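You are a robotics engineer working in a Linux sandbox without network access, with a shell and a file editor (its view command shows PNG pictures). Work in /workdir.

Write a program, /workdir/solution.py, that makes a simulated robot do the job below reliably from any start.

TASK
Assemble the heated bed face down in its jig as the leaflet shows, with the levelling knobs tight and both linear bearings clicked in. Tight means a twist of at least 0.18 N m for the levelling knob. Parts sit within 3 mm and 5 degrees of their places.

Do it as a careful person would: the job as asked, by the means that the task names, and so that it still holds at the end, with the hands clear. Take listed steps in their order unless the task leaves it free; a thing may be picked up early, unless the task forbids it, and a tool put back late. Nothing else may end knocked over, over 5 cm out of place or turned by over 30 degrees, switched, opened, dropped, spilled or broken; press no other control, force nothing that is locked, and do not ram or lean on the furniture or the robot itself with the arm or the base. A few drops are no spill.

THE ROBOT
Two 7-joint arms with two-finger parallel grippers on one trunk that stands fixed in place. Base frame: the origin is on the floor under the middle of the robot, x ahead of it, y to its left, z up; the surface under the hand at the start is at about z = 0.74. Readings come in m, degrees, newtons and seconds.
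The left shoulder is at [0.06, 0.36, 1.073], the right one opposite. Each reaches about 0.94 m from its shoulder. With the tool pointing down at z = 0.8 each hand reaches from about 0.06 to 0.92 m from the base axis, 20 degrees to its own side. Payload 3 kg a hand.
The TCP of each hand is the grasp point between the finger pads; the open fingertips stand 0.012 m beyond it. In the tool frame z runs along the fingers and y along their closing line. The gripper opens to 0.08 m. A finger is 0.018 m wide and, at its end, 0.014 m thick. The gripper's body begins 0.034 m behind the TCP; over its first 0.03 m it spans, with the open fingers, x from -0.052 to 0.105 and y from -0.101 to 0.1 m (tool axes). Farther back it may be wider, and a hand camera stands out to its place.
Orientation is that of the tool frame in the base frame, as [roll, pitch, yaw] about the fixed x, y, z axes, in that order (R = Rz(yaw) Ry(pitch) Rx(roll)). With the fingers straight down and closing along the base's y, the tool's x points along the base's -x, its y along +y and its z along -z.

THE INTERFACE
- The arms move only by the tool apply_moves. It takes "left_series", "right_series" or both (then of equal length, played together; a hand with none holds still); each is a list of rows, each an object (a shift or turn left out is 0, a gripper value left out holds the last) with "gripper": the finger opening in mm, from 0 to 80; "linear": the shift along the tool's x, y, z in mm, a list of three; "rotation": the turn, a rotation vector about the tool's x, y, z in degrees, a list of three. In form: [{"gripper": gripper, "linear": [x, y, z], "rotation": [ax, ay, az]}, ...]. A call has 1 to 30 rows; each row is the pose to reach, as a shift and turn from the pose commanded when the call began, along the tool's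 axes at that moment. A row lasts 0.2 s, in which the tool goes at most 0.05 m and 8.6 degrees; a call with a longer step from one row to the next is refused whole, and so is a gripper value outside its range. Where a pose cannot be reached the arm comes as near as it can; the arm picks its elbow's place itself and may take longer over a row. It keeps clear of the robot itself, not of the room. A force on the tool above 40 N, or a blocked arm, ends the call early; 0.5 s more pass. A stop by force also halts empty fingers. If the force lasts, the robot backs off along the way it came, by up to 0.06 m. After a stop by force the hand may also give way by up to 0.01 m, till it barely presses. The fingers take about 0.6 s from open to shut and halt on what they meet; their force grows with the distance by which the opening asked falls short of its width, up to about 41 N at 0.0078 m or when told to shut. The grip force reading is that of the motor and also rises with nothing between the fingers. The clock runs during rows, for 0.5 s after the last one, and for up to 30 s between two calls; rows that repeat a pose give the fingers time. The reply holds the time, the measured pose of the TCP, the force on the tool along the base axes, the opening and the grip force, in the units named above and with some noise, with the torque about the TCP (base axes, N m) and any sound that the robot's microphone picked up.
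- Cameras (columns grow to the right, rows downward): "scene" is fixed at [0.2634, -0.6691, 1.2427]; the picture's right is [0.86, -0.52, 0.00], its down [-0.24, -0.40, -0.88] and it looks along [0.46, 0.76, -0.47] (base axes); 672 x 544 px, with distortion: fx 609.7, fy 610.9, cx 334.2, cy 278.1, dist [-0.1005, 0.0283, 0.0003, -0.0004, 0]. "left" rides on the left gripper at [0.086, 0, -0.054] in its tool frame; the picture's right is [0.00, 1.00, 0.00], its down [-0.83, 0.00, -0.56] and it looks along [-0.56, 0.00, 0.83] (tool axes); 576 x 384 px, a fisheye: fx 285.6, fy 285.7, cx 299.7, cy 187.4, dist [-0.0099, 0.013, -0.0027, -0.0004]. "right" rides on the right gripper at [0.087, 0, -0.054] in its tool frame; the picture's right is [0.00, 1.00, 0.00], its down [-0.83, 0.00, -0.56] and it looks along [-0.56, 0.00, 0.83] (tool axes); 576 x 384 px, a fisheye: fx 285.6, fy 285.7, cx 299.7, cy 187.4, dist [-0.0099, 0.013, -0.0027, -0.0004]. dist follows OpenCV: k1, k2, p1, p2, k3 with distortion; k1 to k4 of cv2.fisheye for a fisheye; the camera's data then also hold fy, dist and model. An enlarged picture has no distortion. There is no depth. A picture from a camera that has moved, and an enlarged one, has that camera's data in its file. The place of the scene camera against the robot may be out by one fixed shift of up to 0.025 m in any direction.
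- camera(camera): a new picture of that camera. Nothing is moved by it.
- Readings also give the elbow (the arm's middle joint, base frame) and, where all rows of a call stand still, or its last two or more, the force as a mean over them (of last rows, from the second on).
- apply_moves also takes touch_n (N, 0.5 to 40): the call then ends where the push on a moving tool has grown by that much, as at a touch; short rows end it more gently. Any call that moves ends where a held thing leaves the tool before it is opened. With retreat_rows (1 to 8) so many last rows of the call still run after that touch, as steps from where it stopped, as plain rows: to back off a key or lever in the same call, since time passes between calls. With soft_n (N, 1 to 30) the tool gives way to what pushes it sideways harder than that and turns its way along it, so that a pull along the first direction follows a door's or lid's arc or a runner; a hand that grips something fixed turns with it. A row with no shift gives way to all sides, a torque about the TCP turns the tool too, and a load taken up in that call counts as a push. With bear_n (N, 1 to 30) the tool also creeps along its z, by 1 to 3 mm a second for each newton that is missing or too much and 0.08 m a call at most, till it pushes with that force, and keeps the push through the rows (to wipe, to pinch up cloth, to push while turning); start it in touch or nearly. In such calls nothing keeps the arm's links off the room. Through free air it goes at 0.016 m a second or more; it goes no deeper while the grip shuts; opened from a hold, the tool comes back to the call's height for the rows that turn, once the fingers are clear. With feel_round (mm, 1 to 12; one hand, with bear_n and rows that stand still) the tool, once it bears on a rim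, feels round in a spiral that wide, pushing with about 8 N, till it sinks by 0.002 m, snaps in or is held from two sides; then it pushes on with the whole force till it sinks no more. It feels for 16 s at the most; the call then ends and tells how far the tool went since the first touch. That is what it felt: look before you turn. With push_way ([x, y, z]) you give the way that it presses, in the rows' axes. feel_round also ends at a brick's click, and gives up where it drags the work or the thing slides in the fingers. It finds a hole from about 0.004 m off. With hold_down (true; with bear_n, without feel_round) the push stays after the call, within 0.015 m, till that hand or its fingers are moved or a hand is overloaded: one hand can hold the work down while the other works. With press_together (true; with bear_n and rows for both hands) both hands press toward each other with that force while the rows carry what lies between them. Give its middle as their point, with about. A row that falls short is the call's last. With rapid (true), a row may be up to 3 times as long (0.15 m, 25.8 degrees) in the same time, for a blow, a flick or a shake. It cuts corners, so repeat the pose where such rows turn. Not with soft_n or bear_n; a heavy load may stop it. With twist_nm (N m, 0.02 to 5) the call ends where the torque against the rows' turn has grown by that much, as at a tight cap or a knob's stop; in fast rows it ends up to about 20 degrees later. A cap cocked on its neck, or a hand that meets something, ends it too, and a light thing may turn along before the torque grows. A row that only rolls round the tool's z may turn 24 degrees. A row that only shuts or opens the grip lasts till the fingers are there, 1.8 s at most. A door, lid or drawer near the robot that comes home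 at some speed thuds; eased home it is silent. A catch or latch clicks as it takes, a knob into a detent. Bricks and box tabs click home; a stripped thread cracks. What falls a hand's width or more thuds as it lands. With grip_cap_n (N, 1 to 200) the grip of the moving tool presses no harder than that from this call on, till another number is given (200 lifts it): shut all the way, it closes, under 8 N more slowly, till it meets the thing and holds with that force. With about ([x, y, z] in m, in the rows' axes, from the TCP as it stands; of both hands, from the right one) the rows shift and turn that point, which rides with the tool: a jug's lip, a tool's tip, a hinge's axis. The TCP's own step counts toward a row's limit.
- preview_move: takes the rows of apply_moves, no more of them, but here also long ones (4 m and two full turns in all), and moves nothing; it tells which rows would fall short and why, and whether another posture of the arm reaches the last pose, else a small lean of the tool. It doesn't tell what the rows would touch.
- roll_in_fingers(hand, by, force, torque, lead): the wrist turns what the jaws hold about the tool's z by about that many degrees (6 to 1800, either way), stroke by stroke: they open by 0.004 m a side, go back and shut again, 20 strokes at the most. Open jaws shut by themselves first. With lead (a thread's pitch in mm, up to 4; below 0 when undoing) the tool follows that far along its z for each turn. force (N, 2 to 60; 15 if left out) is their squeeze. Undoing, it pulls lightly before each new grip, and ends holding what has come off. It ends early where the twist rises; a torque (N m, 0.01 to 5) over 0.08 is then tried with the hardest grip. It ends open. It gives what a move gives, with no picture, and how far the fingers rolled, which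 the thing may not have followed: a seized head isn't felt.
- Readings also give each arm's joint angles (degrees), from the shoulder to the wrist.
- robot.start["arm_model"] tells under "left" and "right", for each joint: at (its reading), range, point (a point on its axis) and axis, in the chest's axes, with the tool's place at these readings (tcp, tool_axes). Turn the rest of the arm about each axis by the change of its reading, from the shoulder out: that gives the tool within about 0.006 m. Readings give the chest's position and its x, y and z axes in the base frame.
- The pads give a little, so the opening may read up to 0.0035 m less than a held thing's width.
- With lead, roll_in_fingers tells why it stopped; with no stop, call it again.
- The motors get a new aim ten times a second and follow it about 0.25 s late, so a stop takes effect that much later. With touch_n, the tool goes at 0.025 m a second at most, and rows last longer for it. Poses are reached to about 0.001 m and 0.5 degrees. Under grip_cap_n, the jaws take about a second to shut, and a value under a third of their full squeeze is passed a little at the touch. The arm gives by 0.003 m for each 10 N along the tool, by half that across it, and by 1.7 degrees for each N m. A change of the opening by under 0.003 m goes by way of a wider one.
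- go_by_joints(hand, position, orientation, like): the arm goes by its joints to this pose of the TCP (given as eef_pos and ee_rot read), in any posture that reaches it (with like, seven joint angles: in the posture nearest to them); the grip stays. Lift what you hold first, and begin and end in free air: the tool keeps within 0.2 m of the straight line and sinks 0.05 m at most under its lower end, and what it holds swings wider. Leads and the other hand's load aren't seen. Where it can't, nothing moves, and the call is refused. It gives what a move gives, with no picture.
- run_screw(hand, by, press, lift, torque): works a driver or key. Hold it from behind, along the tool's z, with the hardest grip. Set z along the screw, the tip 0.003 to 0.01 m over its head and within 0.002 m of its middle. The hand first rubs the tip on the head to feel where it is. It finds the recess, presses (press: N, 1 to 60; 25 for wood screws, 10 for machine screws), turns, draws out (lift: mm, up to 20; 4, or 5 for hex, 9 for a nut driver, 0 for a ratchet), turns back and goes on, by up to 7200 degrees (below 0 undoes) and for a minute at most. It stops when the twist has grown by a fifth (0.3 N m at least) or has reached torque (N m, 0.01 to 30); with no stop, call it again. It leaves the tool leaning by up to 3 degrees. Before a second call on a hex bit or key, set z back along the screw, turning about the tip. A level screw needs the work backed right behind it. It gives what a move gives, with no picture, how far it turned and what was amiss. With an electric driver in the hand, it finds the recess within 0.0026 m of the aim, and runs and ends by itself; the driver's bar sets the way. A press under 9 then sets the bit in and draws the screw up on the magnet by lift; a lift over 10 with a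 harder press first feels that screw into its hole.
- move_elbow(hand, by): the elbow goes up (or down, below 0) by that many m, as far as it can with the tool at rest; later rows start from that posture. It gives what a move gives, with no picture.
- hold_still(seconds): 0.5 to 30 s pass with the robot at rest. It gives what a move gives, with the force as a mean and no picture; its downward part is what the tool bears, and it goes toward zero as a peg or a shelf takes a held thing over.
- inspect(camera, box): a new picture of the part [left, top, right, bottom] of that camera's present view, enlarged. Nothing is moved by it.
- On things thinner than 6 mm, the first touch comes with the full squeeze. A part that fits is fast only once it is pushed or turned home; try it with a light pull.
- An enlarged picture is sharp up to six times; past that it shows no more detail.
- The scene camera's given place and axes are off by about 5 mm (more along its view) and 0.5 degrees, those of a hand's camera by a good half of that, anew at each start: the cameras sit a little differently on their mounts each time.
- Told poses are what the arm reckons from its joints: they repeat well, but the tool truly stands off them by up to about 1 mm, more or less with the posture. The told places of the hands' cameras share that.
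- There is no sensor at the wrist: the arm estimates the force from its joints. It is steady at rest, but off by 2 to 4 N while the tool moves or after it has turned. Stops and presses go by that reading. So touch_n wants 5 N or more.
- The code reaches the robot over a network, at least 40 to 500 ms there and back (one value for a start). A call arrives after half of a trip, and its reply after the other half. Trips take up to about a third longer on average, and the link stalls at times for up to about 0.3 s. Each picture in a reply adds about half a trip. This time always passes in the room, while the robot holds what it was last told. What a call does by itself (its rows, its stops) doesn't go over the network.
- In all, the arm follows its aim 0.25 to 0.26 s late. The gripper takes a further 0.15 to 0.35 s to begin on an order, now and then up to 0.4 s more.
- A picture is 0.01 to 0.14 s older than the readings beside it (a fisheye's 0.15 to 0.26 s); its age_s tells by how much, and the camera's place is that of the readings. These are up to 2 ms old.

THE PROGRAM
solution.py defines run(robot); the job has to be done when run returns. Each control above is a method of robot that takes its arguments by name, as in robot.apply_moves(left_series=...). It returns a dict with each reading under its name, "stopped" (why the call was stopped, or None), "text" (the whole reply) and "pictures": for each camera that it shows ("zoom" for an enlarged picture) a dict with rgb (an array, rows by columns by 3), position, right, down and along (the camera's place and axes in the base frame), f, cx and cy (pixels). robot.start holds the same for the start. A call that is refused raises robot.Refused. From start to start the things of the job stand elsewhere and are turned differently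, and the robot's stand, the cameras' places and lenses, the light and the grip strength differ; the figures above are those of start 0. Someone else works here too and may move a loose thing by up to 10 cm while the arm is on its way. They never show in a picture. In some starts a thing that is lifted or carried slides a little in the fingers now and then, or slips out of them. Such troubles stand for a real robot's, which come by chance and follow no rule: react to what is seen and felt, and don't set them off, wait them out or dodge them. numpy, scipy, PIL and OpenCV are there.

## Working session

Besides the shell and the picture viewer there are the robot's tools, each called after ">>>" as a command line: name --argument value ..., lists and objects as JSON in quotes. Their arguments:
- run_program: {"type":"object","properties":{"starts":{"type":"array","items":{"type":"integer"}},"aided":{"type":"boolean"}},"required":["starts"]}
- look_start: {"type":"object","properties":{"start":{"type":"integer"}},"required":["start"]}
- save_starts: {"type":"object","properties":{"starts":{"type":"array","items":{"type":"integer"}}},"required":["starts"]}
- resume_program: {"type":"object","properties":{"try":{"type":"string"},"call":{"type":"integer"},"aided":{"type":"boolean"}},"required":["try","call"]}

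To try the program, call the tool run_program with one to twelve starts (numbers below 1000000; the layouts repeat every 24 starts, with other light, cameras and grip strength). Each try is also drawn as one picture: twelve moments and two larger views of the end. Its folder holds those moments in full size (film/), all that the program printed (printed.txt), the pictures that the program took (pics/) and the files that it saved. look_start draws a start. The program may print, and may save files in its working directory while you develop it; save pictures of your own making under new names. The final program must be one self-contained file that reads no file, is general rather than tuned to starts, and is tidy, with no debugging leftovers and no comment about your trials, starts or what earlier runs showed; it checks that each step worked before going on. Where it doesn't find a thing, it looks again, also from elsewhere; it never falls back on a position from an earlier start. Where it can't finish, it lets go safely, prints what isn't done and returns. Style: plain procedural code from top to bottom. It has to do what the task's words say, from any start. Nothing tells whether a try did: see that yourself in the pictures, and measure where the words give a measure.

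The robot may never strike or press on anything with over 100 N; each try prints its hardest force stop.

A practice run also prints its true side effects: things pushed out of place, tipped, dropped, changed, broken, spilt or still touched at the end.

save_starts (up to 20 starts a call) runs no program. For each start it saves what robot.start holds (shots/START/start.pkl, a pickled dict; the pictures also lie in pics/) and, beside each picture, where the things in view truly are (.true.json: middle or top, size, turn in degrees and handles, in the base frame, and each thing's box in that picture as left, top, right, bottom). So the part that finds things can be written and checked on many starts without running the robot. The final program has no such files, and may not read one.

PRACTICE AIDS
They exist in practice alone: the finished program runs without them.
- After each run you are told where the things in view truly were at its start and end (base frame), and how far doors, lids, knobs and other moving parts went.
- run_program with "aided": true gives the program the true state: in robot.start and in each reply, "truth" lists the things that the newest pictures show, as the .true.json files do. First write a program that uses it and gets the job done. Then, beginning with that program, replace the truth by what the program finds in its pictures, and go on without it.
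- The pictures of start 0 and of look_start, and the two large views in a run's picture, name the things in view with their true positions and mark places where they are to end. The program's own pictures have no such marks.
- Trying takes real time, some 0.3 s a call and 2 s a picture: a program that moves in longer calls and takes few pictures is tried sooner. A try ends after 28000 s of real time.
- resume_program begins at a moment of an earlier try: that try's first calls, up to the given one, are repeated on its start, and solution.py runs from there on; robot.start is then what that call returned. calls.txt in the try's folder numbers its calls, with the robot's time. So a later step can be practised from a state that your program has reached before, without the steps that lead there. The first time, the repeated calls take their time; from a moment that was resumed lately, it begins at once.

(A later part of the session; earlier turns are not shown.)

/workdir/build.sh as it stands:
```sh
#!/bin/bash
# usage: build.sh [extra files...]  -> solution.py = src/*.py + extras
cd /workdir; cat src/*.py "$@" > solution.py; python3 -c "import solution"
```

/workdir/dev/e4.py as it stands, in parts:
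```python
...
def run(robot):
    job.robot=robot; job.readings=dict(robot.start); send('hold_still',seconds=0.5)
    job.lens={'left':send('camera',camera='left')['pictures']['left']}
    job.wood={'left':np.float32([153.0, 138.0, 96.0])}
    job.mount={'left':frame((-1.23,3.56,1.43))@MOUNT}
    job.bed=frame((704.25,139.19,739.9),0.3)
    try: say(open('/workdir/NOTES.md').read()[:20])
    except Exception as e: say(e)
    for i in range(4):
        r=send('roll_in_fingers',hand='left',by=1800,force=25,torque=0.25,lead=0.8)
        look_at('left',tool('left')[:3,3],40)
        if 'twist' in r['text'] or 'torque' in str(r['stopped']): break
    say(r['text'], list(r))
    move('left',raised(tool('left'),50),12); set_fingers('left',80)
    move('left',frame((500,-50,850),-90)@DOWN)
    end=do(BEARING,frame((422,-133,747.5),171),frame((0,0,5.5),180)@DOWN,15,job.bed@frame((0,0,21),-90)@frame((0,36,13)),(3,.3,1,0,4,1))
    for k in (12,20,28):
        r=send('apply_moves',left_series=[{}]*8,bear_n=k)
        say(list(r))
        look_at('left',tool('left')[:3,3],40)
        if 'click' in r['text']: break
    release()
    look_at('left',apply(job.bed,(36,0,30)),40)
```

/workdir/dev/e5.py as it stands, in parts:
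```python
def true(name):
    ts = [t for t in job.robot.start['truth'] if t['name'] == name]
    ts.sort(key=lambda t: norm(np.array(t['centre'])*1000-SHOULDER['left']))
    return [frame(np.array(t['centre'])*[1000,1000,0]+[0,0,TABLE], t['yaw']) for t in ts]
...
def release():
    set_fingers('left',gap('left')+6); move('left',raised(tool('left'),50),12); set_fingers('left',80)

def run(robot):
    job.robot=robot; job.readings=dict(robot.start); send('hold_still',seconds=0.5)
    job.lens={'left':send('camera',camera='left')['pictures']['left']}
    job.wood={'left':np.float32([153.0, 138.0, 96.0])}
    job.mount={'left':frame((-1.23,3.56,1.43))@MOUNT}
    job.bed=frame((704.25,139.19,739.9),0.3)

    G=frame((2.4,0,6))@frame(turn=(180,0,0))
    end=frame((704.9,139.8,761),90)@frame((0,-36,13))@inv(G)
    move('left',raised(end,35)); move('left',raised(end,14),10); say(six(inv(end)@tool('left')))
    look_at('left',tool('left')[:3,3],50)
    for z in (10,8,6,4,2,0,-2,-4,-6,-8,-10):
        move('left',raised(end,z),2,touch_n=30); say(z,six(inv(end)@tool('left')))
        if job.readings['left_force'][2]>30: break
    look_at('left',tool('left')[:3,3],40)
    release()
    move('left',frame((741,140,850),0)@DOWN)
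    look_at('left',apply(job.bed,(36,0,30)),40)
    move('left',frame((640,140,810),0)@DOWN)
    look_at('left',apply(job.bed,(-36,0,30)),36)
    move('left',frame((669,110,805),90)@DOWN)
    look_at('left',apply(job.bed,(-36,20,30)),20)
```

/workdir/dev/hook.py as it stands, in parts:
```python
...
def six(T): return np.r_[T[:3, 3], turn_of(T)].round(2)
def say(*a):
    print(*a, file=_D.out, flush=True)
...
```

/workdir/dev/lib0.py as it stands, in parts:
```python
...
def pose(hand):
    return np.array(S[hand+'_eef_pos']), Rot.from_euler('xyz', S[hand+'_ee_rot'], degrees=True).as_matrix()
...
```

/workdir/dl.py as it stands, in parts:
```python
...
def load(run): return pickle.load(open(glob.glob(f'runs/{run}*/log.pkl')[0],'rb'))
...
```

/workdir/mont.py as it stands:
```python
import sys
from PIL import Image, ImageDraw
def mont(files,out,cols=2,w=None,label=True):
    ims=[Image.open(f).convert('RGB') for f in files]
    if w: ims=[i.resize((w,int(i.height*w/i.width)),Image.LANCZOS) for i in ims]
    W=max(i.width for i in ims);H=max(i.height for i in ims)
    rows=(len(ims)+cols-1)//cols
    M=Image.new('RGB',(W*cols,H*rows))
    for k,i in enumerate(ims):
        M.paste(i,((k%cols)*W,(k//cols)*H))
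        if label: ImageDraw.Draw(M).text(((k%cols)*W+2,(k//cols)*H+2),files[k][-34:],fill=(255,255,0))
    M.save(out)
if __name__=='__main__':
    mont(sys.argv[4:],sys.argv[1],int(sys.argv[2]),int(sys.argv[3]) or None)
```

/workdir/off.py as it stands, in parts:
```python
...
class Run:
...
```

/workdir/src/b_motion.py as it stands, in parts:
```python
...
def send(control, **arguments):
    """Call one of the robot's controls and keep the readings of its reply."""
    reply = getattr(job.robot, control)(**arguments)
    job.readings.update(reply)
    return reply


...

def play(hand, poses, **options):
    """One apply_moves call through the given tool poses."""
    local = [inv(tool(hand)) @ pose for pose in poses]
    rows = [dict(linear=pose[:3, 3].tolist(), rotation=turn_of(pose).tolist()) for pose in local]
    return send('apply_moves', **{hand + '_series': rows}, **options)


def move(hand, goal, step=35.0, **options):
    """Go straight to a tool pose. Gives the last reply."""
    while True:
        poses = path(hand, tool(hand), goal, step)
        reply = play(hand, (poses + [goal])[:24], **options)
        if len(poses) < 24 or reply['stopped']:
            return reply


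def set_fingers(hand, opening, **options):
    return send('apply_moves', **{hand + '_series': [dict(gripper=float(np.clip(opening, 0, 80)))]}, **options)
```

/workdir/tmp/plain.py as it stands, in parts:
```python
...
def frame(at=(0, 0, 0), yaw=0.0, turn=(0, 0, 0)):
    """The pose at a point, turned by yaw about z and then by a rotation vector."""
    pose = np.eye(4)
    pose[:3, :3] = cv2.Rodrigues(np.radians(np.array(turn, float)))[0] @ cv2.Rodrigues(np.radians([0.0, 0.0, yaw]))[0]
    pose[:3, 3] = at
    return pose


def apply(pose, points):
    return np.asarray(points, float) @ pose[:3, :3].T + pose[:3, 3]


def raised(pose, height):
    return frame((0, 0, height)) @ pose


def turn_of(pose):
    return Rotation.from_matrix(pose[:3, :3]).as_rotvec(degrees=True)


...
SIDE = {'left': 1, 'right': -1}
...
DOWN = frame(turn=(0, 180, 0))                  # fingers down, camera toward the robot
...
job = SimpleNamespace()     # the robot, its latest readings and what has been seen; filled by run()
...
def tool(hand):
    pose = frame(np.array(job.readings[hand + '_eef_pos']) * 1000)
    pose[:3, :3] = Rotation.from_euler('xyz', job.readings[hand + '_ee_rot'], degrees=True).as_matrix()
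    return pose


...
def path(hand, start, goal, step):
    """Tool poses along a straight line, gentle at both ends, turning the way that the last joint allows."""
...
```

View /workdir/tmp/m.png

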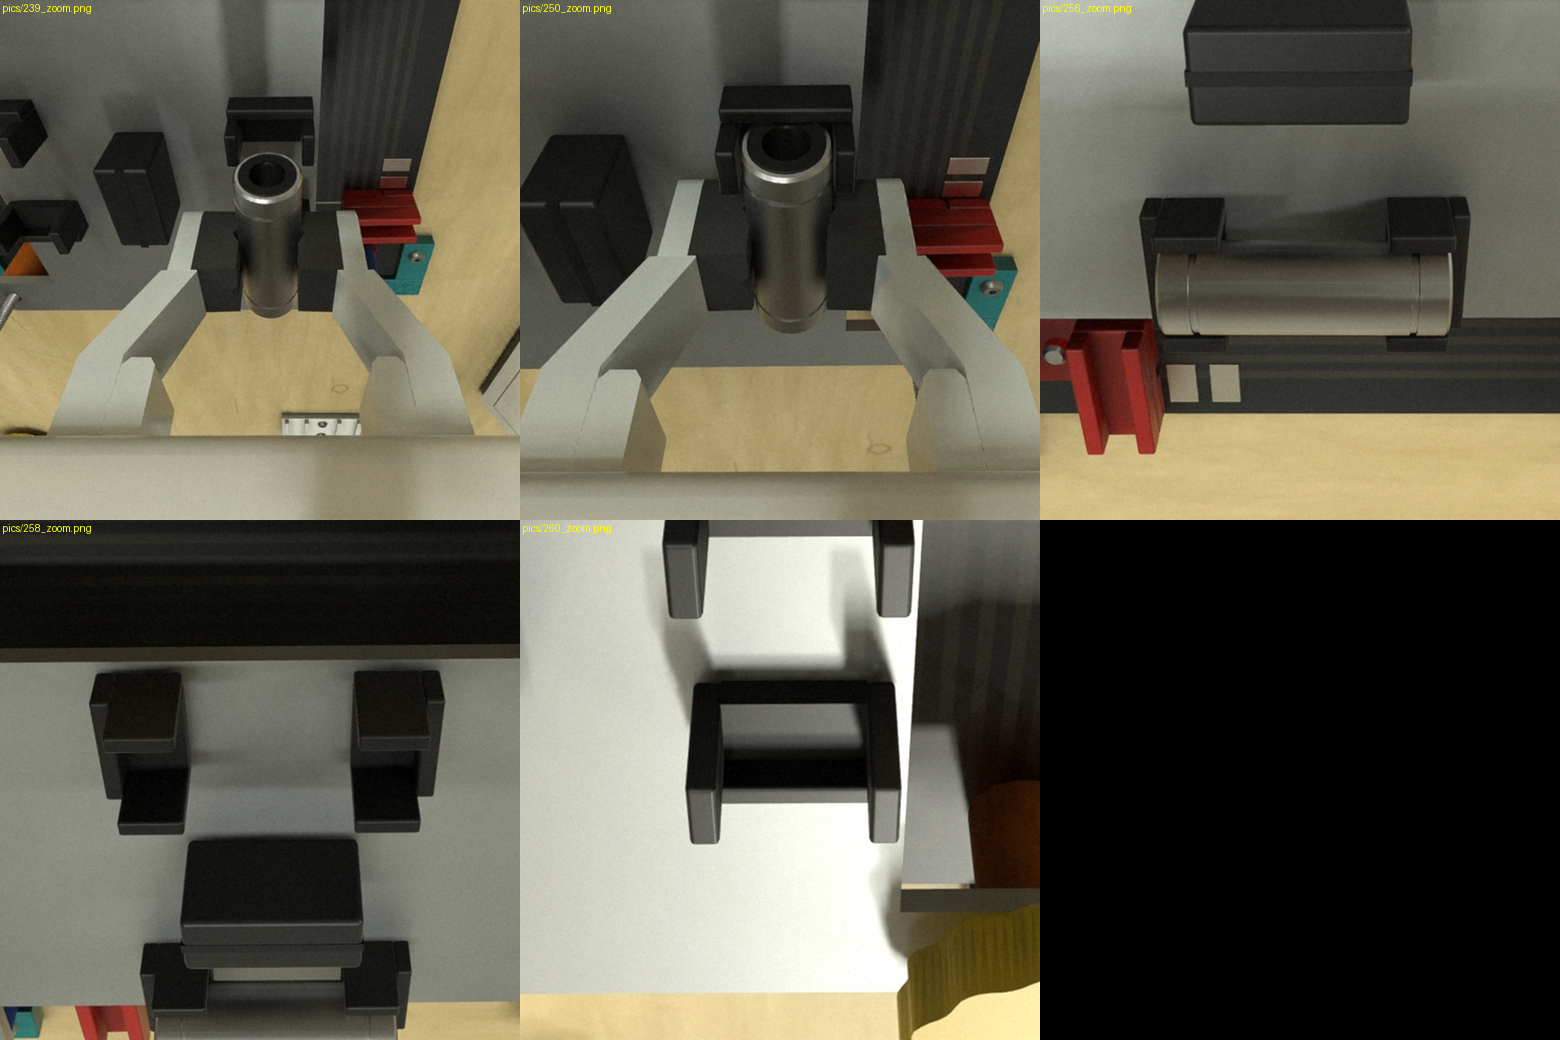

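```bash
cd /workdir && python3 - <<'E'
import pickle
d=pickle.load(open('runs/009_start0/calls.pkl','rb'))
for i in (10,14,16,17,18):
    n,kw,r,_,_=d['log'][i]
    print(i+1,n,{k:([ {a:([round(x,1) for x in b] if isinstance(b,list) else b) for a,b in row.items() if a!='rotation'} for row in v] if 'series' in k else v) for k,v in kw.items()})
    print({k:v for k,v in r.items() if not k.startswith(('right','chest','text'))})
E
cat runs/009_start0/printed.txt | tail -5; ls runs/009_start0/film
```

```text
11 apply_moves {'left_series': [{'linear': [0.1, 0.0, 0.6]}, {'linear': [0.4, 0.1, 1.7]}, {'linear': [0.5, 0.1, 2.2]}, {'linear': [0.5, 0.1, 2.2]}], 'touch_n': 30}
{'stopped': None, 'clock': 487.4, 'left_eef_pos': [0.7415, 0.1375, 0.7807], 'left_ee_rot': [-179.9, 0.3, 90.0], 'left_force': [2.9, 0.5, 0.3], 'left_ft_torque': [-0.06, -0.14, -0.04], 'left_finger_gap': 0.0139, 'left_finger_force': 40.9, 'left_joint angles': [2.6, 54.3, 19.5, 82.6, -21.5, 46.8, -60.7], 'left_elbow': [0.3609, 0.3191, 1.194], "left joints allow a turn about the tool's z of": [160.0, -210.0], 'heard': 'snap'}
15 apply_moves {'left_series': [{'linear': [0.0, -0.1, 0.8]}, {'linear': [0.0, -0.2, 2.5]}, {'linear': [0.1, -0.4, 4.1]}, {'linear': [0.1, -0.5, 5.7]}, {'linear': [0.1, -0.6, 7.4]}, {'linear': [0.1, -0.7, 8.2]}, {'linear': [0.1, -0.7, 8.2]}], 'touch_n': 30}
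{'stopped': None, 'clock': 494.8, 'left_eef_pos': [0.7415, 0.1373, 0.7773], 'left_ee_rot': [179.8, -0.1, 90.1], 'left_force': [-9.4, 6.0, 35.7], 'left_ft_torque': [-0.18, -0.02, 0.0], 'left_finger_gap': 0.0135, 'left_finger_force': 41.1, 'left_joint angles': [3.0, 54.8, 19.1, 82.1, -21.7, 46.6, -60.3], 'left_elbow': [0.3609, 0.317, 1.191], "left joints allow a turn about the tool's z of": [160.0, -210.0]}
17 apply_moves {'left_series': [{'gripper': 19.5}]}
{'stopped': None, 'clock': 497.4, 'left_eef_pos': [0.7418, 0.1372, 0.777], 'left_ee_rot': [179.8, -0.1, 90.0], 'left_force': [-0.1, 1.3, 0.3], 'left_mean force': [0.24, 1.42, 0.67], 'left_ft_torque': [-0.11, -0.01, 0.12], 'left_finger_gap': 0.0195, 'left_finger_force': 0.1, 'left_joint angles': [3.0, 54.7, 19.1, 82.3, -21.8, 46.4, -60.3], 'left_elbow': [0.3611, 0.317, 1.1921], "left joints allow a turn about the tool's z of": [160.0, -210.0]}
18 apply_moves {'left_series': [{'linear': [0.0, 0.0, -5.0]}, {'linear': [0.0, 0.1, -15.0]}, {'linear': [0.0, 0.1, -25.0]}, {'linear': [0.1, 0.1, -35.0]}, {'linear': [0.1, 0.2, -45.0]}, {'linear': [0.1, 0.2, -50.0]}, {'linear': [0.1, 0.2, -50.0]}]}
{'stopped': None, 'clock': 499.6, 'left_eef_pos': [0.7385, 0.1372, 0.8075], 'left_ee_rot': [-179.5, -0.5, 90.1], 'left_force': [-1.5, -0.5, -1.2], 'left_ft_torque': [-0.04, -0.13, -0.08], 'left_finger_gap': 0.0195, 'left_finger_force': 0.0, 'left_joint angles': [2.5, 51.1, 19.9, 83.8, -20.8, 49.3, -60.6], 'left_elbow': [0.353, 0.319, 1.211], "left joints allow a turn about the tool's z of": [160.0, -210.0], 'heard': 'pop'}
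19 apply_moves {'left_series': [{'gripper': 80.0}]}
{'stopped': None, 'clock': 501.1, 'left_eef_pos': [0.7385, 0.1372, 0.8074], 'left_ee_rot': [-179.5, -0.5, 90.1], 'left_force': [-1.4, -0.8, -1.1], 'left_mean force': [-1.62, -0.49, -1.23], 'left_ft_torque': [-0.01, -0.13, -0.08], 'left_finger_gap': 0.0799, 'left_finger_force': 0.1, 'left_joint angles': [2.5, 51.1, 19.8, 83.8, -20.8, 49.4, -60.6], 'left_elbow': [0.353, 0.319, 1.211], "left joints allow a turn about the tool's z of": [160.0, -210.0]}
00_413s.png
01_413s.png
02_451s.png
03_451s.png
04_451s.png
05_476s.png
06_476s.png
07_505s.png
08_505s.png
09_505s.png
10_512s.png
11_512s.png
```

```bash
cd /workdir && cat > tmp/c1.py <<'E'
import sys; sys.path.insert(0,'/workdir')
from off import *
R=Run(sys.argv[1]); job.readings=dict(R.start); C=tool('left'); shown=0
for i,(n,kw,r,_,_) in enumerate(R.log):
    job.readings.update(r)
    if 'left_series' in kw:
        row=kw['left_series'][-1]
        C0=C; C=C@frame(row.get('linear',(0,0,0)),turn=row.get('rotation',(0,0,0)))
        if r['stopped']:
            if not shown: print(r['stopped']); shown=1
            d=C[:3,3]-C0[:3,3]; d/=norm(d); C=C.copy(); C[:3,3]=C0[:3,3]+d*((tool('left')[:3,3]-C0[:3,3])@d)
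        if 'linear' in row: print(i+1,len(kw['left_series']),'S' if r['stopped'] else '',(C[:3,3]-C0[:3,3]).round(0),(tool('left')[:3,3]-C[:3,3]).round(1),turn_of(tool('left')@inv(C)).round(1))
E
python3 tmp/c1.py 006 | head -64
```

```text
6 3  [0. 0. 0.] [ 0.1 -0.2  0. ] [ 0. -0. -0.]
7 15  [ 180.  -36. -158.] [-0.4 -0.1 -0.1] [0.1 0.1 0.1]
13 22  [-117. -151.  -73.] [-0.3 -0.3  0.5] [ 0.  -0.2  0.1]
16 4  [ -0.   0. -46.] [-0.5 -0.5 -0.2] [ 0.  -0.1  0. ]
17 5  [  0.   0. -14.] [-0.4 -0.8  0.3] [-0.   0.  -0.1]
19 5  [-0. -0. 55.] [-0.1 -0.1  0.2] [-0.   0.  -0.1]
21 24  [142.  79.  -2.] [-0.3 -0.5 -0. ] [ 0.1  0.2 -0.5]
22 12  [58. 32. -0.] [ 0.1 -0.4 -0.5] [-0.  -0.  -0.4]
24 4  [  0.  -1. -12.] [-0.5 -1.  -0.3] [-0.  0.  0.]
25 15  [ 1.  1. -0.] [ 0.4 -0.6 -0.1] [-0.   0.1  0. ]
26 15  [-1. -0. -0.] [-0.4 -0.6  0. ] [-0.   0.1 -0.2]
27 15  [ 1. -0. -0.] [-0.2 -1.1  0.5] [-0.1  0.1  0.1]
28 15  [-0.  1. -0.] [ 0.2 -0.6 -0. ] [-0.1  0.   0.2]
stopped in row 12 (left hand): the force on the tool changed by as much as was asked; the commanded pose now lies on the row's line, as far along as the tool got
29 12 S [ -0.  -0. -36.] [ 0.4 -0.6  0. ] [-0.2  0.   0.1]
32 7  [-0. -0. 50.] [ 0.6 -0.5 -0.4] [-0.1  0.   0.2]
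34 3  [0. 0. 0.] [ 0.6 -0.5 -0.5] [-0.1  0.   0.2]
35 15  [-84.  40.  80.] [ 0.4 -0.4  0. ] [ 0.  -0.1  0.1]
41 8  [ -17. -162.  -75.] [ 1.7 -0.3 -0. ] [-0.1  0.2  0.4]
44 4  [  0.  -1. -46.] [ 1.  -0.6 -0.2] [ 0.  -0.1  0.2]
45 5  [ -0.  -0. -15.] [ 0.5 -0.8 -0.2] [-0.4 -0.1  0. ]
47 5  [ 0. -0. 55.] [ 0.9 -0.   0.4] [-0.2  0.2  0.1]
49 6  [86. 92.  0.] [ 0.6 -0.3 -0.6] [-0. -0.  0.]
51 4  [  0.   0. -15.] [ 0.3 -0.8 -0.5] [-0.1 -0.3 -0. ]
52 15  [ 0.  0. -0.] [ 0.4 -1.  -0.6] [-0.3  0.1 -0. ]
53 11  [ -0.   0. -35.] [ 0.3 -0.6  0.1] [-0.1  0.3 -0.1]
56 7  [-0. -0. 50.] [ 0.5 -0.8 -0.6] [-0.1  0.3 -0.1]
58 3  [-0. -0.  1.] [ 0.4 -0.8 -0.2] [-0.1  0.3 -0.1]
59 6  [-71.  69.  80.] [-0.2 -0.3 -0.3] [-0.3 -0.1  0.2]
65 7  [-134.  -31.  -72.] [ 0.2 -1.  -0.4] [-0.1 -0.1 -0. ]
68 4  [  0.  -0. -45.] [ 0.8 -0.8 -0.3] [ 0.1 -0.   0.3]
69 5  [ -1.  -0. -15.] [ 0.5 -1.4 -0.5] [-0.2  0.4  0.1]
71 5  [-0. -0. 55.] [ 0.3 -0.4  0.3] [-0.2  0.1  0.1]
73 9  [205. 103.  -3.] [ 0.6 -0.2 -0.2] [-0.   0.3 -0.2]
75 4  [ -0.   0. -12.] [ 0.2 -0.5 -0.4] [-0.1 -0.   0. ]
76 15  [0. 0. 0.] [-0.2 -0.6 -0.7] [ 0.1 -0.   0.3]
77 15  [0. 0. 0.] [ 0.3 -0.8 -1. ] [-0.3  0.1 -0. ]
78 15  [-0.  0.  0.] [ 0.3 -0.5 -0.6] [-0.2  0.1  0.1]
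79 15  [-0. -0. -0.] [ 0.3 -0.7 -0.8] [-0.1 -0.   0.2]
80 12 S [ -0.   0. -10.] [ 0.2 -0.6 -0. ] [ 0.1 -0.1  0.4]
83 7  [ 0. -0. 50.] [ 0.4 -0.6 -0.9] [-0.  -0.1  0.4]
86 9  [ -16. -208.  -21.] [ 1.3 -0.8 -0.1] [ 0.2 -0.   0.2]
89 4  [  1.  -1. -46.] [ 0.8 -0.5  0.1] [0.3 0.1 0. ]
90 6  [  1.  -0. -15.] [ 1.6 -0.6  0.1] [ 0.1 -0.3  0.3]
92 5  [ 0. -0. 55.] [ 1.3 -0.7 -0.4] [-0.3 -0.   0.3]
94 9  [-125.  209.   -1.] [ 0.7 -0.9 -0. ] [-0.4 -0.2  0.1]
96 4  [ -1.  -1. -14.] [ 0.8 -0.9 -0. ] [-0.2 -0.1  0.4]
97 15  [-0. -0. -0.] [ 0.9 -0.8 -0. ] [-0.  -0.1  0.2]
98 12 S [-0. -0. -4.] [ 1.2 -0.6 -0. ] [ 0.2 -0.2 -0.1]
101 7  [ 0.  0. 50.] [ 0.4 -1.4  0.4] [ 0.1 -0.2 -0.1]
104 13  [  33. -349.  -25.] [ 0.7 -1.2 -0.3] [ 0.1  0.  -0. ]
107 4  [ -1.  -1. -45.] [ 1.1 -1.   0.2] [-0.1 -0.1  0.1]
108 6  [ -0.   0. -15.] [ 1.1 -0.4 -0.3] [-0.3 -0.1  0.2]
110 5  [ 0.  0. 55.] [ 0.7 -1.1 -0. ] [ 0.2 -0.4  0.2]
112 9  [-31. 211.  -3.] [ 0.4 -0.6 -0. ] [ 0.  -0.   0.1]
114 4  [ -0.  -1. -12.] [ 0.1 -1.   0.6] [-0.1  0.2 -0.1]
115 15  [ 0.  0. -1.] [ 0.9 -1.3  0.2] [ 0.  -0.2  0.2]
116 15  [-1.  0.  0.] [ 0.1 -0.9  0.2] [-0.  -0.2 -0. ]
117 15  [ 1. -0. -0.] [ 0.2 -1.4  0.3] [-0.  -0.2 -0.1]
118 15  [-0.  1. -0.] [ 0.3 -1.4  0.2] [-0.1 -0.3 -0.1]
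119 12 S [-0.  0. -5.] [ 0.5 -1.4 -0. ] [-0.1 -0.3  0. ]
122 7  [ 0. -0. 50.] [ 0.4 -1.1 -0.2] [-0.2 -0.4  0. ]
124 3  [0. 0. 0.] [ 0.4 -1.1 -0.3] [-0. -0.  0.]
125 6  [69. 71. 48.] [ 0.1 -0.6 -0.4] [-0.1 -0.1 -0.1]
```

```bash
cd /workdir
python3 - <<'E'
s=open('/workdir/src/b_motion.py').read()
i=s.index('def play(')
s=s[:i]+'''def play(hand, poses, **options):
    """One apply_moves call through the given tool poses. Its rows count from the pose last aimed at."""
    local = [inv(job.aim[hand]) @ pose for pose in poses]
    rows = [dict(linear=pose[:3, 3].tolist(), rotation=turn_of(pose).tolist()) for pose in local]
    reply = send('apply_moves', **{hand + '_series': rows}, **options)
    job.aim[hand] = tool(hand) if reply['stopped'] else poses[-1]
    return not reply['stopped']


def move(hand, goal, step=35.0, **options):
    """Go straight to a tool pose. Tells whether nothing stopped the hand."""
    poses = path(hand, tool(hand), goal, step) + [goal]
    if not all(play(hand, poses[k:k + 24], **options) for k in range(0, len(poses), 24)):
        return False
    if not options:     # in free air the tool follows its aim, so the reading keeps the aim from drifting
        off = inv(goal) @ tool(hand)
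        share = 1.0 if norm(off[:3, 3]) > 1.5 or norm(turn_of(off)) > 1 else 0.35
        job.aim[hand] = goal @ frame(share * off[:3, 3], turn=share * turn_of(off))
    return True


def set_fingers(hand, opening, **options):
    send('apply_moves', **{hand + '_series': [dict(gripper=float(np.clip(opening, 0, 80)))]}, **options)
'''
open('/workdir/src/b_motion.py','w').write(s)
s=open('/workdir/dev/e4.py').read()
s=s[:s.index("    try: say(open")]
s+='''
    job.aim={h:tool(h) for h in SIDE}
    G=frame((2.4,0,6))@frame(turn=(180,0,0))
    end=frame((704.9,139.8,761),90)@frame((0,-36,13))@inv(G)
    move('left',raised(end,35)); move('left',raised(end,14),10); say(six(inv(end)@tool('left')))
    for z in (3,1,-1,-3,0,2,4,6,8,11,14,18,-3,0):
        move('left',raised(end,z),3,touch_n=30); say(z,six(inv(end)@tool('left')))
    release()
    set_fingers('left',20)
    move('left',frame((520,400,860),0)@DOWN)
    for yaw,a in ((0,0),(0,20),(0,30),(0,40),(-175,-40),(-175,-50),(-175,-60),(-175,-70)):
        P=frame((520,400,830),yaw)@DOWN@frame(turn=(0,-a,0))
        move('left',P)
        move('left',raised(P,-90),4,touch_n=8); say('lean',a,'cam z',apply(P,(86,0,-54))[2]-830,tool('left')[2,3]-740)
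        move('left',P)
'''
open('/workdir/dev/e5.py','w').write(s)
E
./build.sh dev/e5.py dev/hook.py
```

```text
(no output)
```

>>> resume_program --try "runs/007_start0" --call 192

```text
start 0: the program crashed; ended at 534 s after 33 calls; force stops 0; side effects: none; picture: runs/010_start0/film.png
truly, at the start (base frame, m): cable guide middle [0.605, -0.006, 0.747], turned 43.0 degrees; short silicone spacer middle [0.688, -0.022, 0.747], turned -110.0 degrees; silicone spacer middle [0.569, 0.107, 0.749], turned -81.0 degrees; silicone spacer middle [0.759, 0.001, 0.749], turned 66.0 degrees; silicone spacer middle [0.666, -0.142, 0.749], turned 145.0 degrees; bed carriage middle [0.773, 0.482, 0.749], turned 150.0 degrees; linear bearing middle [0.827, -0.078, 0.747], turned -152.0 degrees; linear bearing middle [0.422, -0.133, 0.747], turned 171.0 degrees; levelling knob middle [0.717, 0.314, 0.747], turned -54.0 degrees; levelling knob middle [0.821, -0.263, 0.747], turned -138.0 degrees; levelling knob middle [0.534, -0.181, 0.747], turned -20.0 degrees; levelling knob middle [0.548, 0.261, 0.747], turned -138.0 degrees; heated bed middle [0.705, 0.14, 0.758], turned -90.0 degrees; pinned planet carrier middle [0.63, -0.345, 0.755], turned -70.0 degrees; bare stepper motor middle [0.62, -0.455, 0.771], turned -86.0 degrees
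truly, at the end (base frame, m): cable guide middle [0.78, 0.084, 0.754], turned -89.0 degrees; short silicone spacer middle [0.774, 0.07, 0.758], turned -108.0 degrees; silicone spacer middle [0.571, 0.199, 0.749], turned -97.0 degrees; silicone spacer middle [0.635, 0.21, 0.752], turned 76.0 degrees; silicone spacer middle [0.635, 0.07, 0.756], turned 153.0 degrees; bed carriage middle [0.704, 0.139, 0.773], turned 90.0 degrees; linear bearing middle [0.827, -0.078, 0.747], turned -152.0 degrees; linear bearing middle [0.741, 0.14, 0.777], turned 90.0 degrees; levelling knob middle [0.717, 0.314, 0.747], turned -54.0 degrees; levelling knob middle [0.821, -0.263, 0.747], turned -138.0 degrees; levelling knob middle [0.534, -0.181, 0.747], turned -20.0 degrees; levelling knob middle [0.635, 0.21, 0.771], turned 158.0 degrees; bare stepper motor middle [0.62, -0.455, 0.771], turned -86.0 degrees; heated bed middle [0.705, 0.14, 0.761], turned -90.0 degrees; pinned planet carrier middle [0.63, -0.345, 0.755], turned -70.0 degrees; ring gear housing middle [0.757, -0.418, 0.751], turned -78.0 degrees
Traceback (most recent call last):
  File "solution.py", line 471, in run
    _run(_Proxy(robot))
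    ~~~~^^^^^^^^^^^^^^^
  File "solution.py", line 427, in run
    move('left',P)
    ~~~~^^^^^^^^^^
  File "solution.py", line 218, in move
    if not all(play(hand, poses[k:k + 24], **options) for k in range(0, len(poses), 24)):
           ~~~^^^^^^^^^^^^^^^^^^^^^^^^^^^^^^^^^^^^^^^^^^^^^^^^^^^^^^^^^^^^^^^^^^^^^^^^^^
  File "solution.py", line 218, in <genexpr>
    if not all(play(hand, poses[k:k + 24], **options) for k in range(0, len(poses), 24)):
               ~~~~^^^^^^^^^^^^^^^^^^^^^^^^^^^^^^^^^^
  File "solution.py", line 210, in play
    reply = send('apply_moves', **{hand + '_series': rows}, **options)
  File "solution.py", line 162, in send
    reply = getattr(job.robot, control)(**arguments)
  File "solution.py", line 442, in f
    r = getattr(s.r, name)(**kw)
Refused: row 1 steps farther than a row can; nothing moved
```

```bash
cd /workdir && cut -c1-190 runs/010_start0/trace.txt | sed "s/{'touch_n': [0-9]*}//; s/ Tz=[^ ]*//"
```

```text
#3 476.3 l <genexpr><move  p=[741.  137.7 814.8] F=[0.6, -2.8, -6.0] g=13.9/41.1 q3,7=20.3,-60.3 
#4 478.0 l <genexpr><move  p=[740.6 137.2 793.9] F=[1.6, -1.6, -4.0] g=13.9/40.4 q3,7=19.7,-60.4 
[ -0.2  -0.3 -13.9  -0.1   0.1  -0.1]
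#5 480.0 l <genexpr><move  p=[740.7 137.2 783.6] F=[1.5, 1.4, 0.2] g=13.9/41.3 q3,7=19.4,-60.3 
3 [-0.2 -0.2 -3.6 -0.1  0.1 -0.1]
#6 481.3 l <genexpr><move  p=[740.9 137.4 781.7] F=[1.2, 0.2, -1.1] g=13.9/41.2 q3,7=19.3,-60.3 
1 [ 0.   0.  -1.7 -0.1  0.1 -0.1]
#7 482.7 l <genexpr><move  p=[741.5 137.4 780.7] F=[0.8, -0.1, 2.0] g=13.9/40.9 q3,7=19.2,-60.3 !! heard: snap
-1 [ 0.   0.6 -0.7 -0.1  0.1 -0.1]
#8 484.2 l <genexpr><move  p=[741.5 137.3 780.7] F=[-2.0, 0.7, 6.6] g=13.9/41.0 q3,7=19.2,-60.3 
-3 [-0.1  0.6 -0.7 -0.1  0.1 -0.1]
#9 485.6 l <genexpr><move  p=[741.5 137.3 780.7] F=[0.6, -0.5, 0.7] g=13.9/41.7 q3,7=19.2,-60.3 
0 [-0.1  0.6 -0.7 -0.1  0.1 -0.1]
#10 486.9 l <genexpr><move  p=[741.3 137.3 781. ] F=[-0.4, 0.4, -5.1] g=13.9/40.7 q3,7=19.2,-60.3 
2 [-0.1  0.4 -1.  -0.1  0.1  0. ]
#11 488.5 l <genexpr><move  p=[741.2 137.3 782.7] F=[-2.0, -1.2, -6.3] g=13.9/41.1 q3,7=19.3,-60.4 
4 [-0.1  0.3 -2.7 -0.2  0.   0. ]
#12 490.0 l <genexpr><move  p=[741.3 137.1 784.3] F=[-0.4, -0.6, -6.1] g=13.9/41.2 q3,7=19.5,-60.6 
6 [-0.3  0.4 -4.3 -0.1 -0.1 -0. ]
#13 491.6 l <genexpr><move  p=[741.2 137.1 786.3] F=[1.2, -0.4, -3.6] g=13.5/41.1 q3,7=19.6,-60.6 
8 [-0.3  0.3 -6.3 -0.1 -0.2 -0. ]
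#14 493.1 l <genexpr><move  p=[741.3 137.4 789.4] F=[-2.3, -0.5, -6.3] g=13.5/40.7 q3,7=19.6,-60.6 
11 [ 0.   0.4 -9.4 -0.1 -0.1 -0. ]
#15 494.7 l <genexpr><move  p=[740.9 137.7 792.7] F=[0.1, 1.4, -6.0] g=13.5/41.4 q3,7=19.7,-60.7 
14 [  0.3   0.  -12.7  -0.1  -0.1  -0. ]
#16 496.2 l <genexpr><move  p=[741.1 137.7 796.5] F=[0.9, -0.2, -5.5] g=13.5/41.1 q3,7=19.8,-60.7 
18 [  0.3   0.2 -16.5  -0.1  -0.1  -0. ]
#17 498.8 l <genexpr><move  p=[741.3 137.7 782.7] F=[-4.5, -0.6, 9.6] g=13.5/41.4 q3,7=19.7,-61.0 
-3 [ 0.3  0.4 -2.7  0.2 -0.4  0.1]
#18 500.2 l <genexpr><move  p=[741.3 137.7 782.7] F=[0.6, -0.3, 3.0] g=13.5/40.9 q3,7=19.6,-61.0 
0 [ 0.3  0.4 -2.7  0.2 -0.4  0.1]
#19 501.7 l set_fingers<release  p=[740.4 137.7 779.7] F=[2.4, 0.5, -0.1] g=19.5/0.0 q3,7=19.2,-60.5 
#20 503.9 l <genexpr><move<release  p=[740.  137.5 830.2] F=[2.6, 2.3, -2.6] g=19.5/0.1 q3,7=20.6,-61.1 
#21 505.6 l set_fingers<release  p=[740.1 137.5 830.1] F=[2.5, 2.4, -2.7] g=79.5/0.2 q3,7=20.6,-61.1 
#22 507.4 l set_fingers<<module>  p=[740.  137.5 830.1] F=[2.8, 1.9, -2.6] g=20.1/0.2 q3,7=20.6,-61.1 
#23 511.2 l <genexpr><move  p=[521.2 400.9 860.9] F=[3.3, 4.5, 2.3] g=20.1/0.1 q3,7=4.7,-4.0 
#24 512.5 l <genexpr><move  p=[520.  399.8 829.7] F=[4.6, 3.3, 3.0] g=20.1/0.0 q3,7=4.3,-3.1 
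#25 517.7 l <genexpr><move  p=[519.5 399.8 752.2] F=[-3.2, 0.9, -0.2] g=20.1/0.0 q3,7=2.1,-1.5 !! stopped in row 22 (left hand): the force on the tool changed by as muc
lean 0 cam z 54.0 12.199999999999932
#26 519.5 l <genexpr><move  p=[520.2 400.2 830. ] F=[-2.4, 0.8, -0.8] g=20.1/0.1 q3,7=4.3,-3.6 
#27 521.2 l <genexpr><move  p=[520.3 400.  829.8] F=[-0.4, 0.4, -1.0] g=20.1/0.1 q3,7=8.6,-6.8 
#28 526.3 l <genexpr><move  p=[520.  399.3 754.4] F=[-2.8, 0.3, 2.1] g=20.1/0.0 q3,7=5.4,-8.1 !! stopped in row 22 (left hand): the force on the tool changed by as much
lean 20 cam z 21.329669196431496 14.399999999999977
#29 528.0 l <genexpr><move  p=[519.5 400.8 830.2] F=[-1.2, 0.2, -2.2] g=20.1/0.0 q3,7=9.7,-6.0 
#30 529.6 l <genexpr><move  p=[519.9 400.8 830.7] F=[-3.6, -0.9, -0.8] g=20.1/0.0 q3,7=10.3,-6.3 
#31 532.8 l <genexpr><move  p=[520.3 400.7 789.1] F=[1.0, 0.8, 0.8] g=20.1/0.0 q3,7=8.6,-8.1 !! left hand out of reach, approached as far as the arm can: row 12 (row 12
#32 533.7 l <genexpr><move  p=[520.3 400.7 789.2] F=[-0.2, 0.1, -0.1] g=20.1/0.1 q3,7=8.6,-8.1 
lean 30 cam z 3.765371804359688 49.200000000000045
```

```bash
cd /workdir && grep '^#31' runs/010_start0/trace.txt; python3 - <<'E'
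import pickle
d=pickle.load(open('runs/010_start0/calls.pkl','rb'))
for i in (27,29,30):
    n,kw,r,_,_=d['log'][i]
    print({k:v for k,v in r.items() if not k.startswith(('right','chest','text'))})
print([j['range'] for j in pickle.load(open('shots/0/start.pkl','rb'))['arm_model']['left']['joints']])
E
```

```text
#31 532.8 l <genexpr><move {'touch_n': 8} p=[520.3 400.7 789.1] F=[1.0, 0.8, 0.8] Tz=0.03 g=20.1/0.0 q3,7=8.6,-8.1 !! left hand out of reach, approached as far as the arm can: row 12 (row 12: joint 6 at its end (1 is at the shoulder); short by 0.003 m and 0.0 degrees)
{'stopped': "stopped in row 22 (left hand): the force on the tool changed by as much as was asked; the commanded pose now lies on the row's line, as far along as the tool got", 'clock': 526.3, 'left_eef_pos': [0.52, 0.3993, 0.7544], 'left_ee_rot': [180.0, 19.7, 179.9], 'left_force': [-2.8, 0.3, 2.1], 'left_ft_torque': [0.02, -0.19, 0.01], 'left_finger_gap': 0.0201, 'left_finger_force': 0.0, 'left_joint angles': [-11.0, 30.3, 5.4, 150.3, 1.2, -20.1, -8.1], 'left_elbow': [0.288, 0.3959, 1.3039], "left joints allow a turn about the tool's z of": [270.0, -190.0], 'stopped in row 22 (left hand)': "the force on the tool changed by as much as was asked; the commanded pose now lies on the row's line, as far along as the tool got"}
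{'stopped': None, 'clock': 529.6, 'left_eef_pos': [0.5199, 0.4008, 0.8307], 'left_ee_rot': [-179.9, 29.9, 180.0], 'left_force': [-3.6, -0.9, -0.8], 'left_ft_torque': [0.14, -0.3, 0.02], 'left_finger_gap': 0.0201, 'left_finger_force': 0.0, 'left_joint angles': [-17.4, 19.1, 10.3, 158.2, -2.3, -26.5, -6.3], 'left_elbow': [0.236, 0.4, 1.3451], "left joints allow a turn about the tool's z of": [240.0, -170.0]}
{'stopped': None, 'clock': 532.8, 'left_eef_pos': [0.5203, 0.4007, 0.7891], 'left_ee_rot': [-179.9, 29.8, 179.9], 'left_force': [1.0, 0.8, 0.8], 'left_ft_torque': [-0.06, 0.19, 0.03], 'left_finger_gap': 0.0201, 'left_finger_force': 0.0, 'left_joint angles': [-15.5, 28.4, 8.6, 155.0, -1.0, -32.7, -8.1], 'left_elbow': [0.2772, 0.4071, 1.3118], 'left hand out of reach, approached as far as the arm can': 'row 12 (row 12: joint 6 at its end (1 is at the shoulder); short by 0.003 m and 0.0 degrees)', "left joints allow a turn about the tool's z of": [220.0, -140.0]}Traceback (most recent call last):
  File "<stdin>", line 6, in <module>
KeyError: 'joints'
```

```bash
cd /workdir
python3 - <<'E'
s=open('/workdir/src/b_motion.py').read()
s=s.replace('''    job.aim[hand] = tool(hand) if reply['stopped'] else poses[-1]
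    return not reply['stopped']''','''    arrived = not reply['stopped'] and 'out of reach' not in reply['text']
    job.aim[hand] = poses[-1] if arrived else tool(hand)
    return arrived''')
open('/workdir/src/b_motion.py','w').write(s)
s='''

def run(robot):
    job.robot=robot; job.readings=dict(robot.start)
    job.aim={h:tool(h) for h in SIDE}
    set_fingers('left',20)
    move('left',frame((460,400,860),0)@DOWN)
    for yaw,a,b in ((0,-40,0),(0,-50,0),(0,-60,0),(0,-70,0),(0,0,25),(0,0,-25),(-150,25,0),(-150,32,0),(-150,45,0)):
        P=frame((460,400,830),yaw)@DOWN@frame(turn=(b,-a,0))
        move('left',P)
        move('left',raised(P,-90),4,touch_n=8); say('lean',a,b,'cam z',apply(P,(86,0,-54))[2]-830,tool('left')[2,3]-740, job.readings['left_joint angles'], job.readings['left_ft_torque'])
        if a in (-70,45): send('camera',camera='scene')
        move('left',P)
'''
open('/workdir/dev/e5.py','w').write(s)
E
./build.sh dev/e5.py dev/hook.py
```

```text
(no output)
```

>>> run_program --starts '[0]' --aided true

```text
start 0: the program ran to its end; ended at 86 s after 32 calls; force stops 0; side effects: none; picture: runs/011_start0/film.png
truly, at the start (base frame, m): cable guide middle [0.605, -0.006, 0.747], turned 43.0 degrees; short silicone spacer middle [0.688, -0.022, 0.747], turned -110.0 degrees; silicone spacer middle [0.569, 0.107, 0.749], turned -81.0 degrees; silicone spacer middle [0.759, 0.001, 0.749], turned 66.0 degrees; silicone spacer middle [0.666, -0.142, 0.749], turned 145.0 degrees; bed carriage middle [0.773, 0.482, 0.749], turned 150.0 degrees; linear bearing middle [0.827, -0.078, 0.747], turned -152.0 degrees; linear bearing middle [0.422, -0.133, 0.747], turned 171.0 degrees; levelling knob middle [0.717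, 0.314, 0.747], turned -54.0 degrees; levelling knob middle [0.821, -0.263, 0.747], turned -138.0 degrees; levelling knob middle [0.534, -0.181, 0.747], turned -20.0 degrees; levelling knob middle [0.548, 0.261, 0.747], turned -138.0 degrees; heated bed middle [0.705, 0.14, 0.758], turned -90.0 degrees; pinned planet carrier middle [0.63, -0.345, 0.755], turned -70.0 degrees; bare stepper motor middle [0.62, -0.455, 0.771], turned -86.0 degrees
truly, at the end (base frame, m): cable guide middle [0.605, -0.006, 0.747], turned 43.0 degrees; short silicone spacer middle [0.688, -0.022, 0.747], turned -110.0 degrees; silicone spacer middle [0.569, 0.107, 0.749], turned -81.0 degrees; silicone spacer middle [0.759, 0.001, 0.749], turned 66.0 degrees; silicone spacer middle [0.666, -0.142, 0.749], turned 145.0 degrees; bed carriage middle [0.773, 0.482, 0.749], turned 150.0 degrees; linear bearing middle [0.827, -0.078, 0.747], turned -152.0 degrees; linear bearing middle [0.422, -0.133, 0.747], turned 171.0 degrees; levelling knob middle [0.717, 0.314, 0.747], turned -54.0 degrees; levelling knob middle [0.821, -0.263, 0.747], turned -138.0 degrees; levelling knob middle [0.534, -0.181, 0.747], turned -20.0 degrees; levelling knob middle [0.548, 0.261, 0.747], turned -138.0 degrees; heated bed middle [0.705, 0.14, 0.758], turned -90.0 degrees; pinned planet carrier middle [0.63, -0.345, 0.755], turned -70.0 degrees; bare stepper motor middle [0.62, -0.455, 0.771], turned -86.0 degrees
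```

```bash
cd /workdir && grep -v '^#' runs/011_start0/trace.txt; grep 'reach' runs/011_start0/trace.txt | cut -c1-300; cd runs/011_start0;  python3 ../../mont.py /workdir/tmp/m.png 2 672 $(ls pics/*scene.png | tail -2)
```

```text
lean -40 0 cam z 96.64613436146715 15.100000000000023 [2.7, 33.6, -6.9, 123.8, 1.1, 63.0, -5.1] [0.0, 0.22, 0.01]
lean -50 0 cam z 100.5903530313052 14.800000000000068 [2.3, 39.2, -6.5, 115.5, 0.7, 75.2, -5.1] [-0.26, 0.04, 0.12]
lean -60 0 cam z 101.47818472546169 22.5 [1.9, 44.8, -6.1, 106.9, 0.0, 88.3, -5.2] [0.03, -0.1, -0.07]
lean -70 0 cam z 99.28265312717429 33.700000000000045 [1.7, 50.3, -5.9, 98.6, -0.5, 101.1, -4.9] [0.01, -0.17, -0.02]
lean 0 25 cam z 48.940620499979104 21.399999999999977 [-13.1, 21.7, 3.9, 145.1, 54.7, 28.7, -61.2] [0.3, 0.14, 0.04]
lean 0 -25 cam z 48.940620499979104 21.399999999999977 [19.6, 22.6, -21.9, 147.3, -57.0, 19.8, 54.8] [-0.05, 0.11, 0.03]
lean 25 0 cam z 12.595449990278894 14.899999999999977 [-15.3, 26.1, 6.4, 136.9, 8.6, 41.2, -166.7] [0.35, 0.25, -0.26]
lean 32 0 cam z 0.22154046839136754 15.0 [-17.2, 28.7, 7.2, 132.2, 9.3, 49.7, -167.7] [0.16, 0.01, 0.05]
lean 45 0 cam z -22.627416997969476 32.89999999999998 [-19.5, 32.9, 8.0, 122.7, 9.7, 68.1, -168.3] [-0.15, 0.0, 0.03]
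```

View /workdir/tmp/m.png

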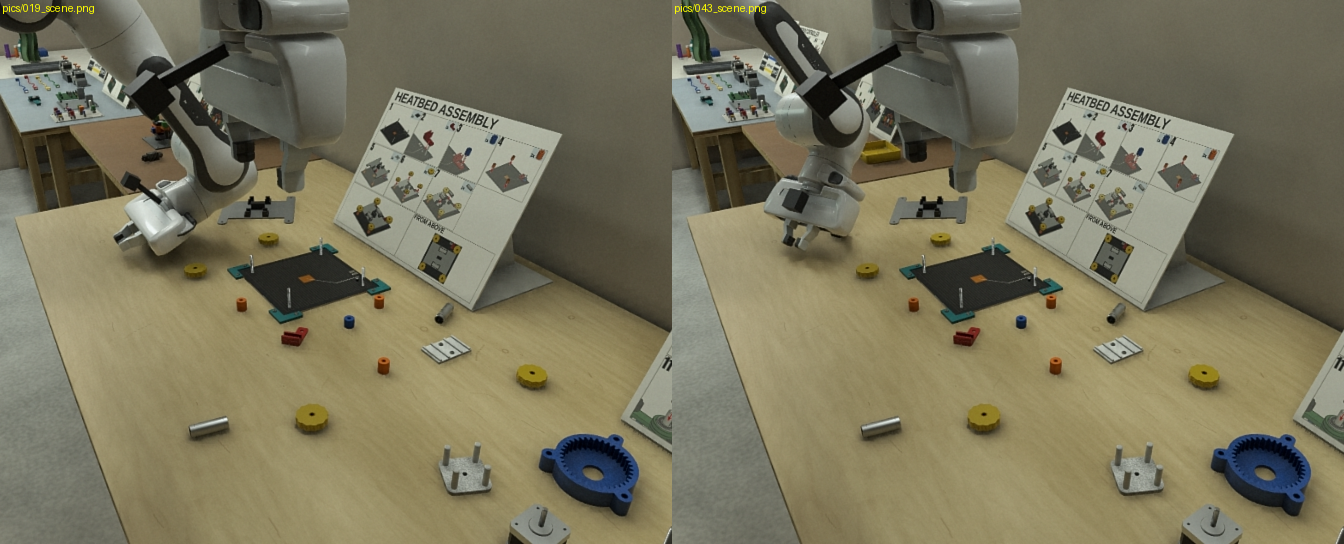

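```bash
cd /workdir
cd runs/006_start0; python3 ../../mont.py /workdir/tmp/m.png 2 800 fit001* fit002*; cd /workdir; python3 - <<'E'
import json,glob,numpy as np
for n in range(12):
    T={}
    for f in glob.glob(f'shots/{n}/pics/*.true.json')+glob.glob(f'shots/{n}/*.true.json'):
        j=json.load(open(f)); j=j if isinstance(j,list) else j.get('things',j)
        for t in j: T[(t['name'],tuple(t['centre']))]=t
    b=[np.array(k[1])*1000 for k in T if k[0]=='heated bed'][0]
    c=[np.array(k[1])*1000 for k in T if k[0]=='bed carriage']
    s=b[:2]+(70,-70)
    print(n,b[:2],'L',np.hypot(*(s-(60,360))).round(),'R',np.hypot(*(s-(60,-360))).round(),(c[0]-b)[:2] if c else None)
E
```

```text
0 [705. 140.] L 772.0 R 834.0 [ 68. 342.]
1 [655.  40.] L 771.0 R 742.0 [-86. 233.]
2 [705. 190.] L 754.0 R 861.0 [-14. 345.]
3 [705. 190.] L 754.0 R 861.0 [-80. 239.]
4 [705.  90.] L 792.0 R 810.0 [-130.  251.]
5 [655. 190.] L 707.0 R 820.0 [-144.  231.]
6 [655. 140.] L 725.0 R 792.0 [-102.  261.]
7 [655.  90.] L 747.0 R 766.0 [-57. 334.]
8 [705. 190.] L 754.0 R 861.0 [-100.  269.]
9 [755. 240.] L 788.0 R 931.0 [-42. 273.]
10 [705. 190.] L 754.0 R 861.0 [-179.  248.]
11 [705. 240.] L 740.0 R 890.0 [-87. 249.]
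```

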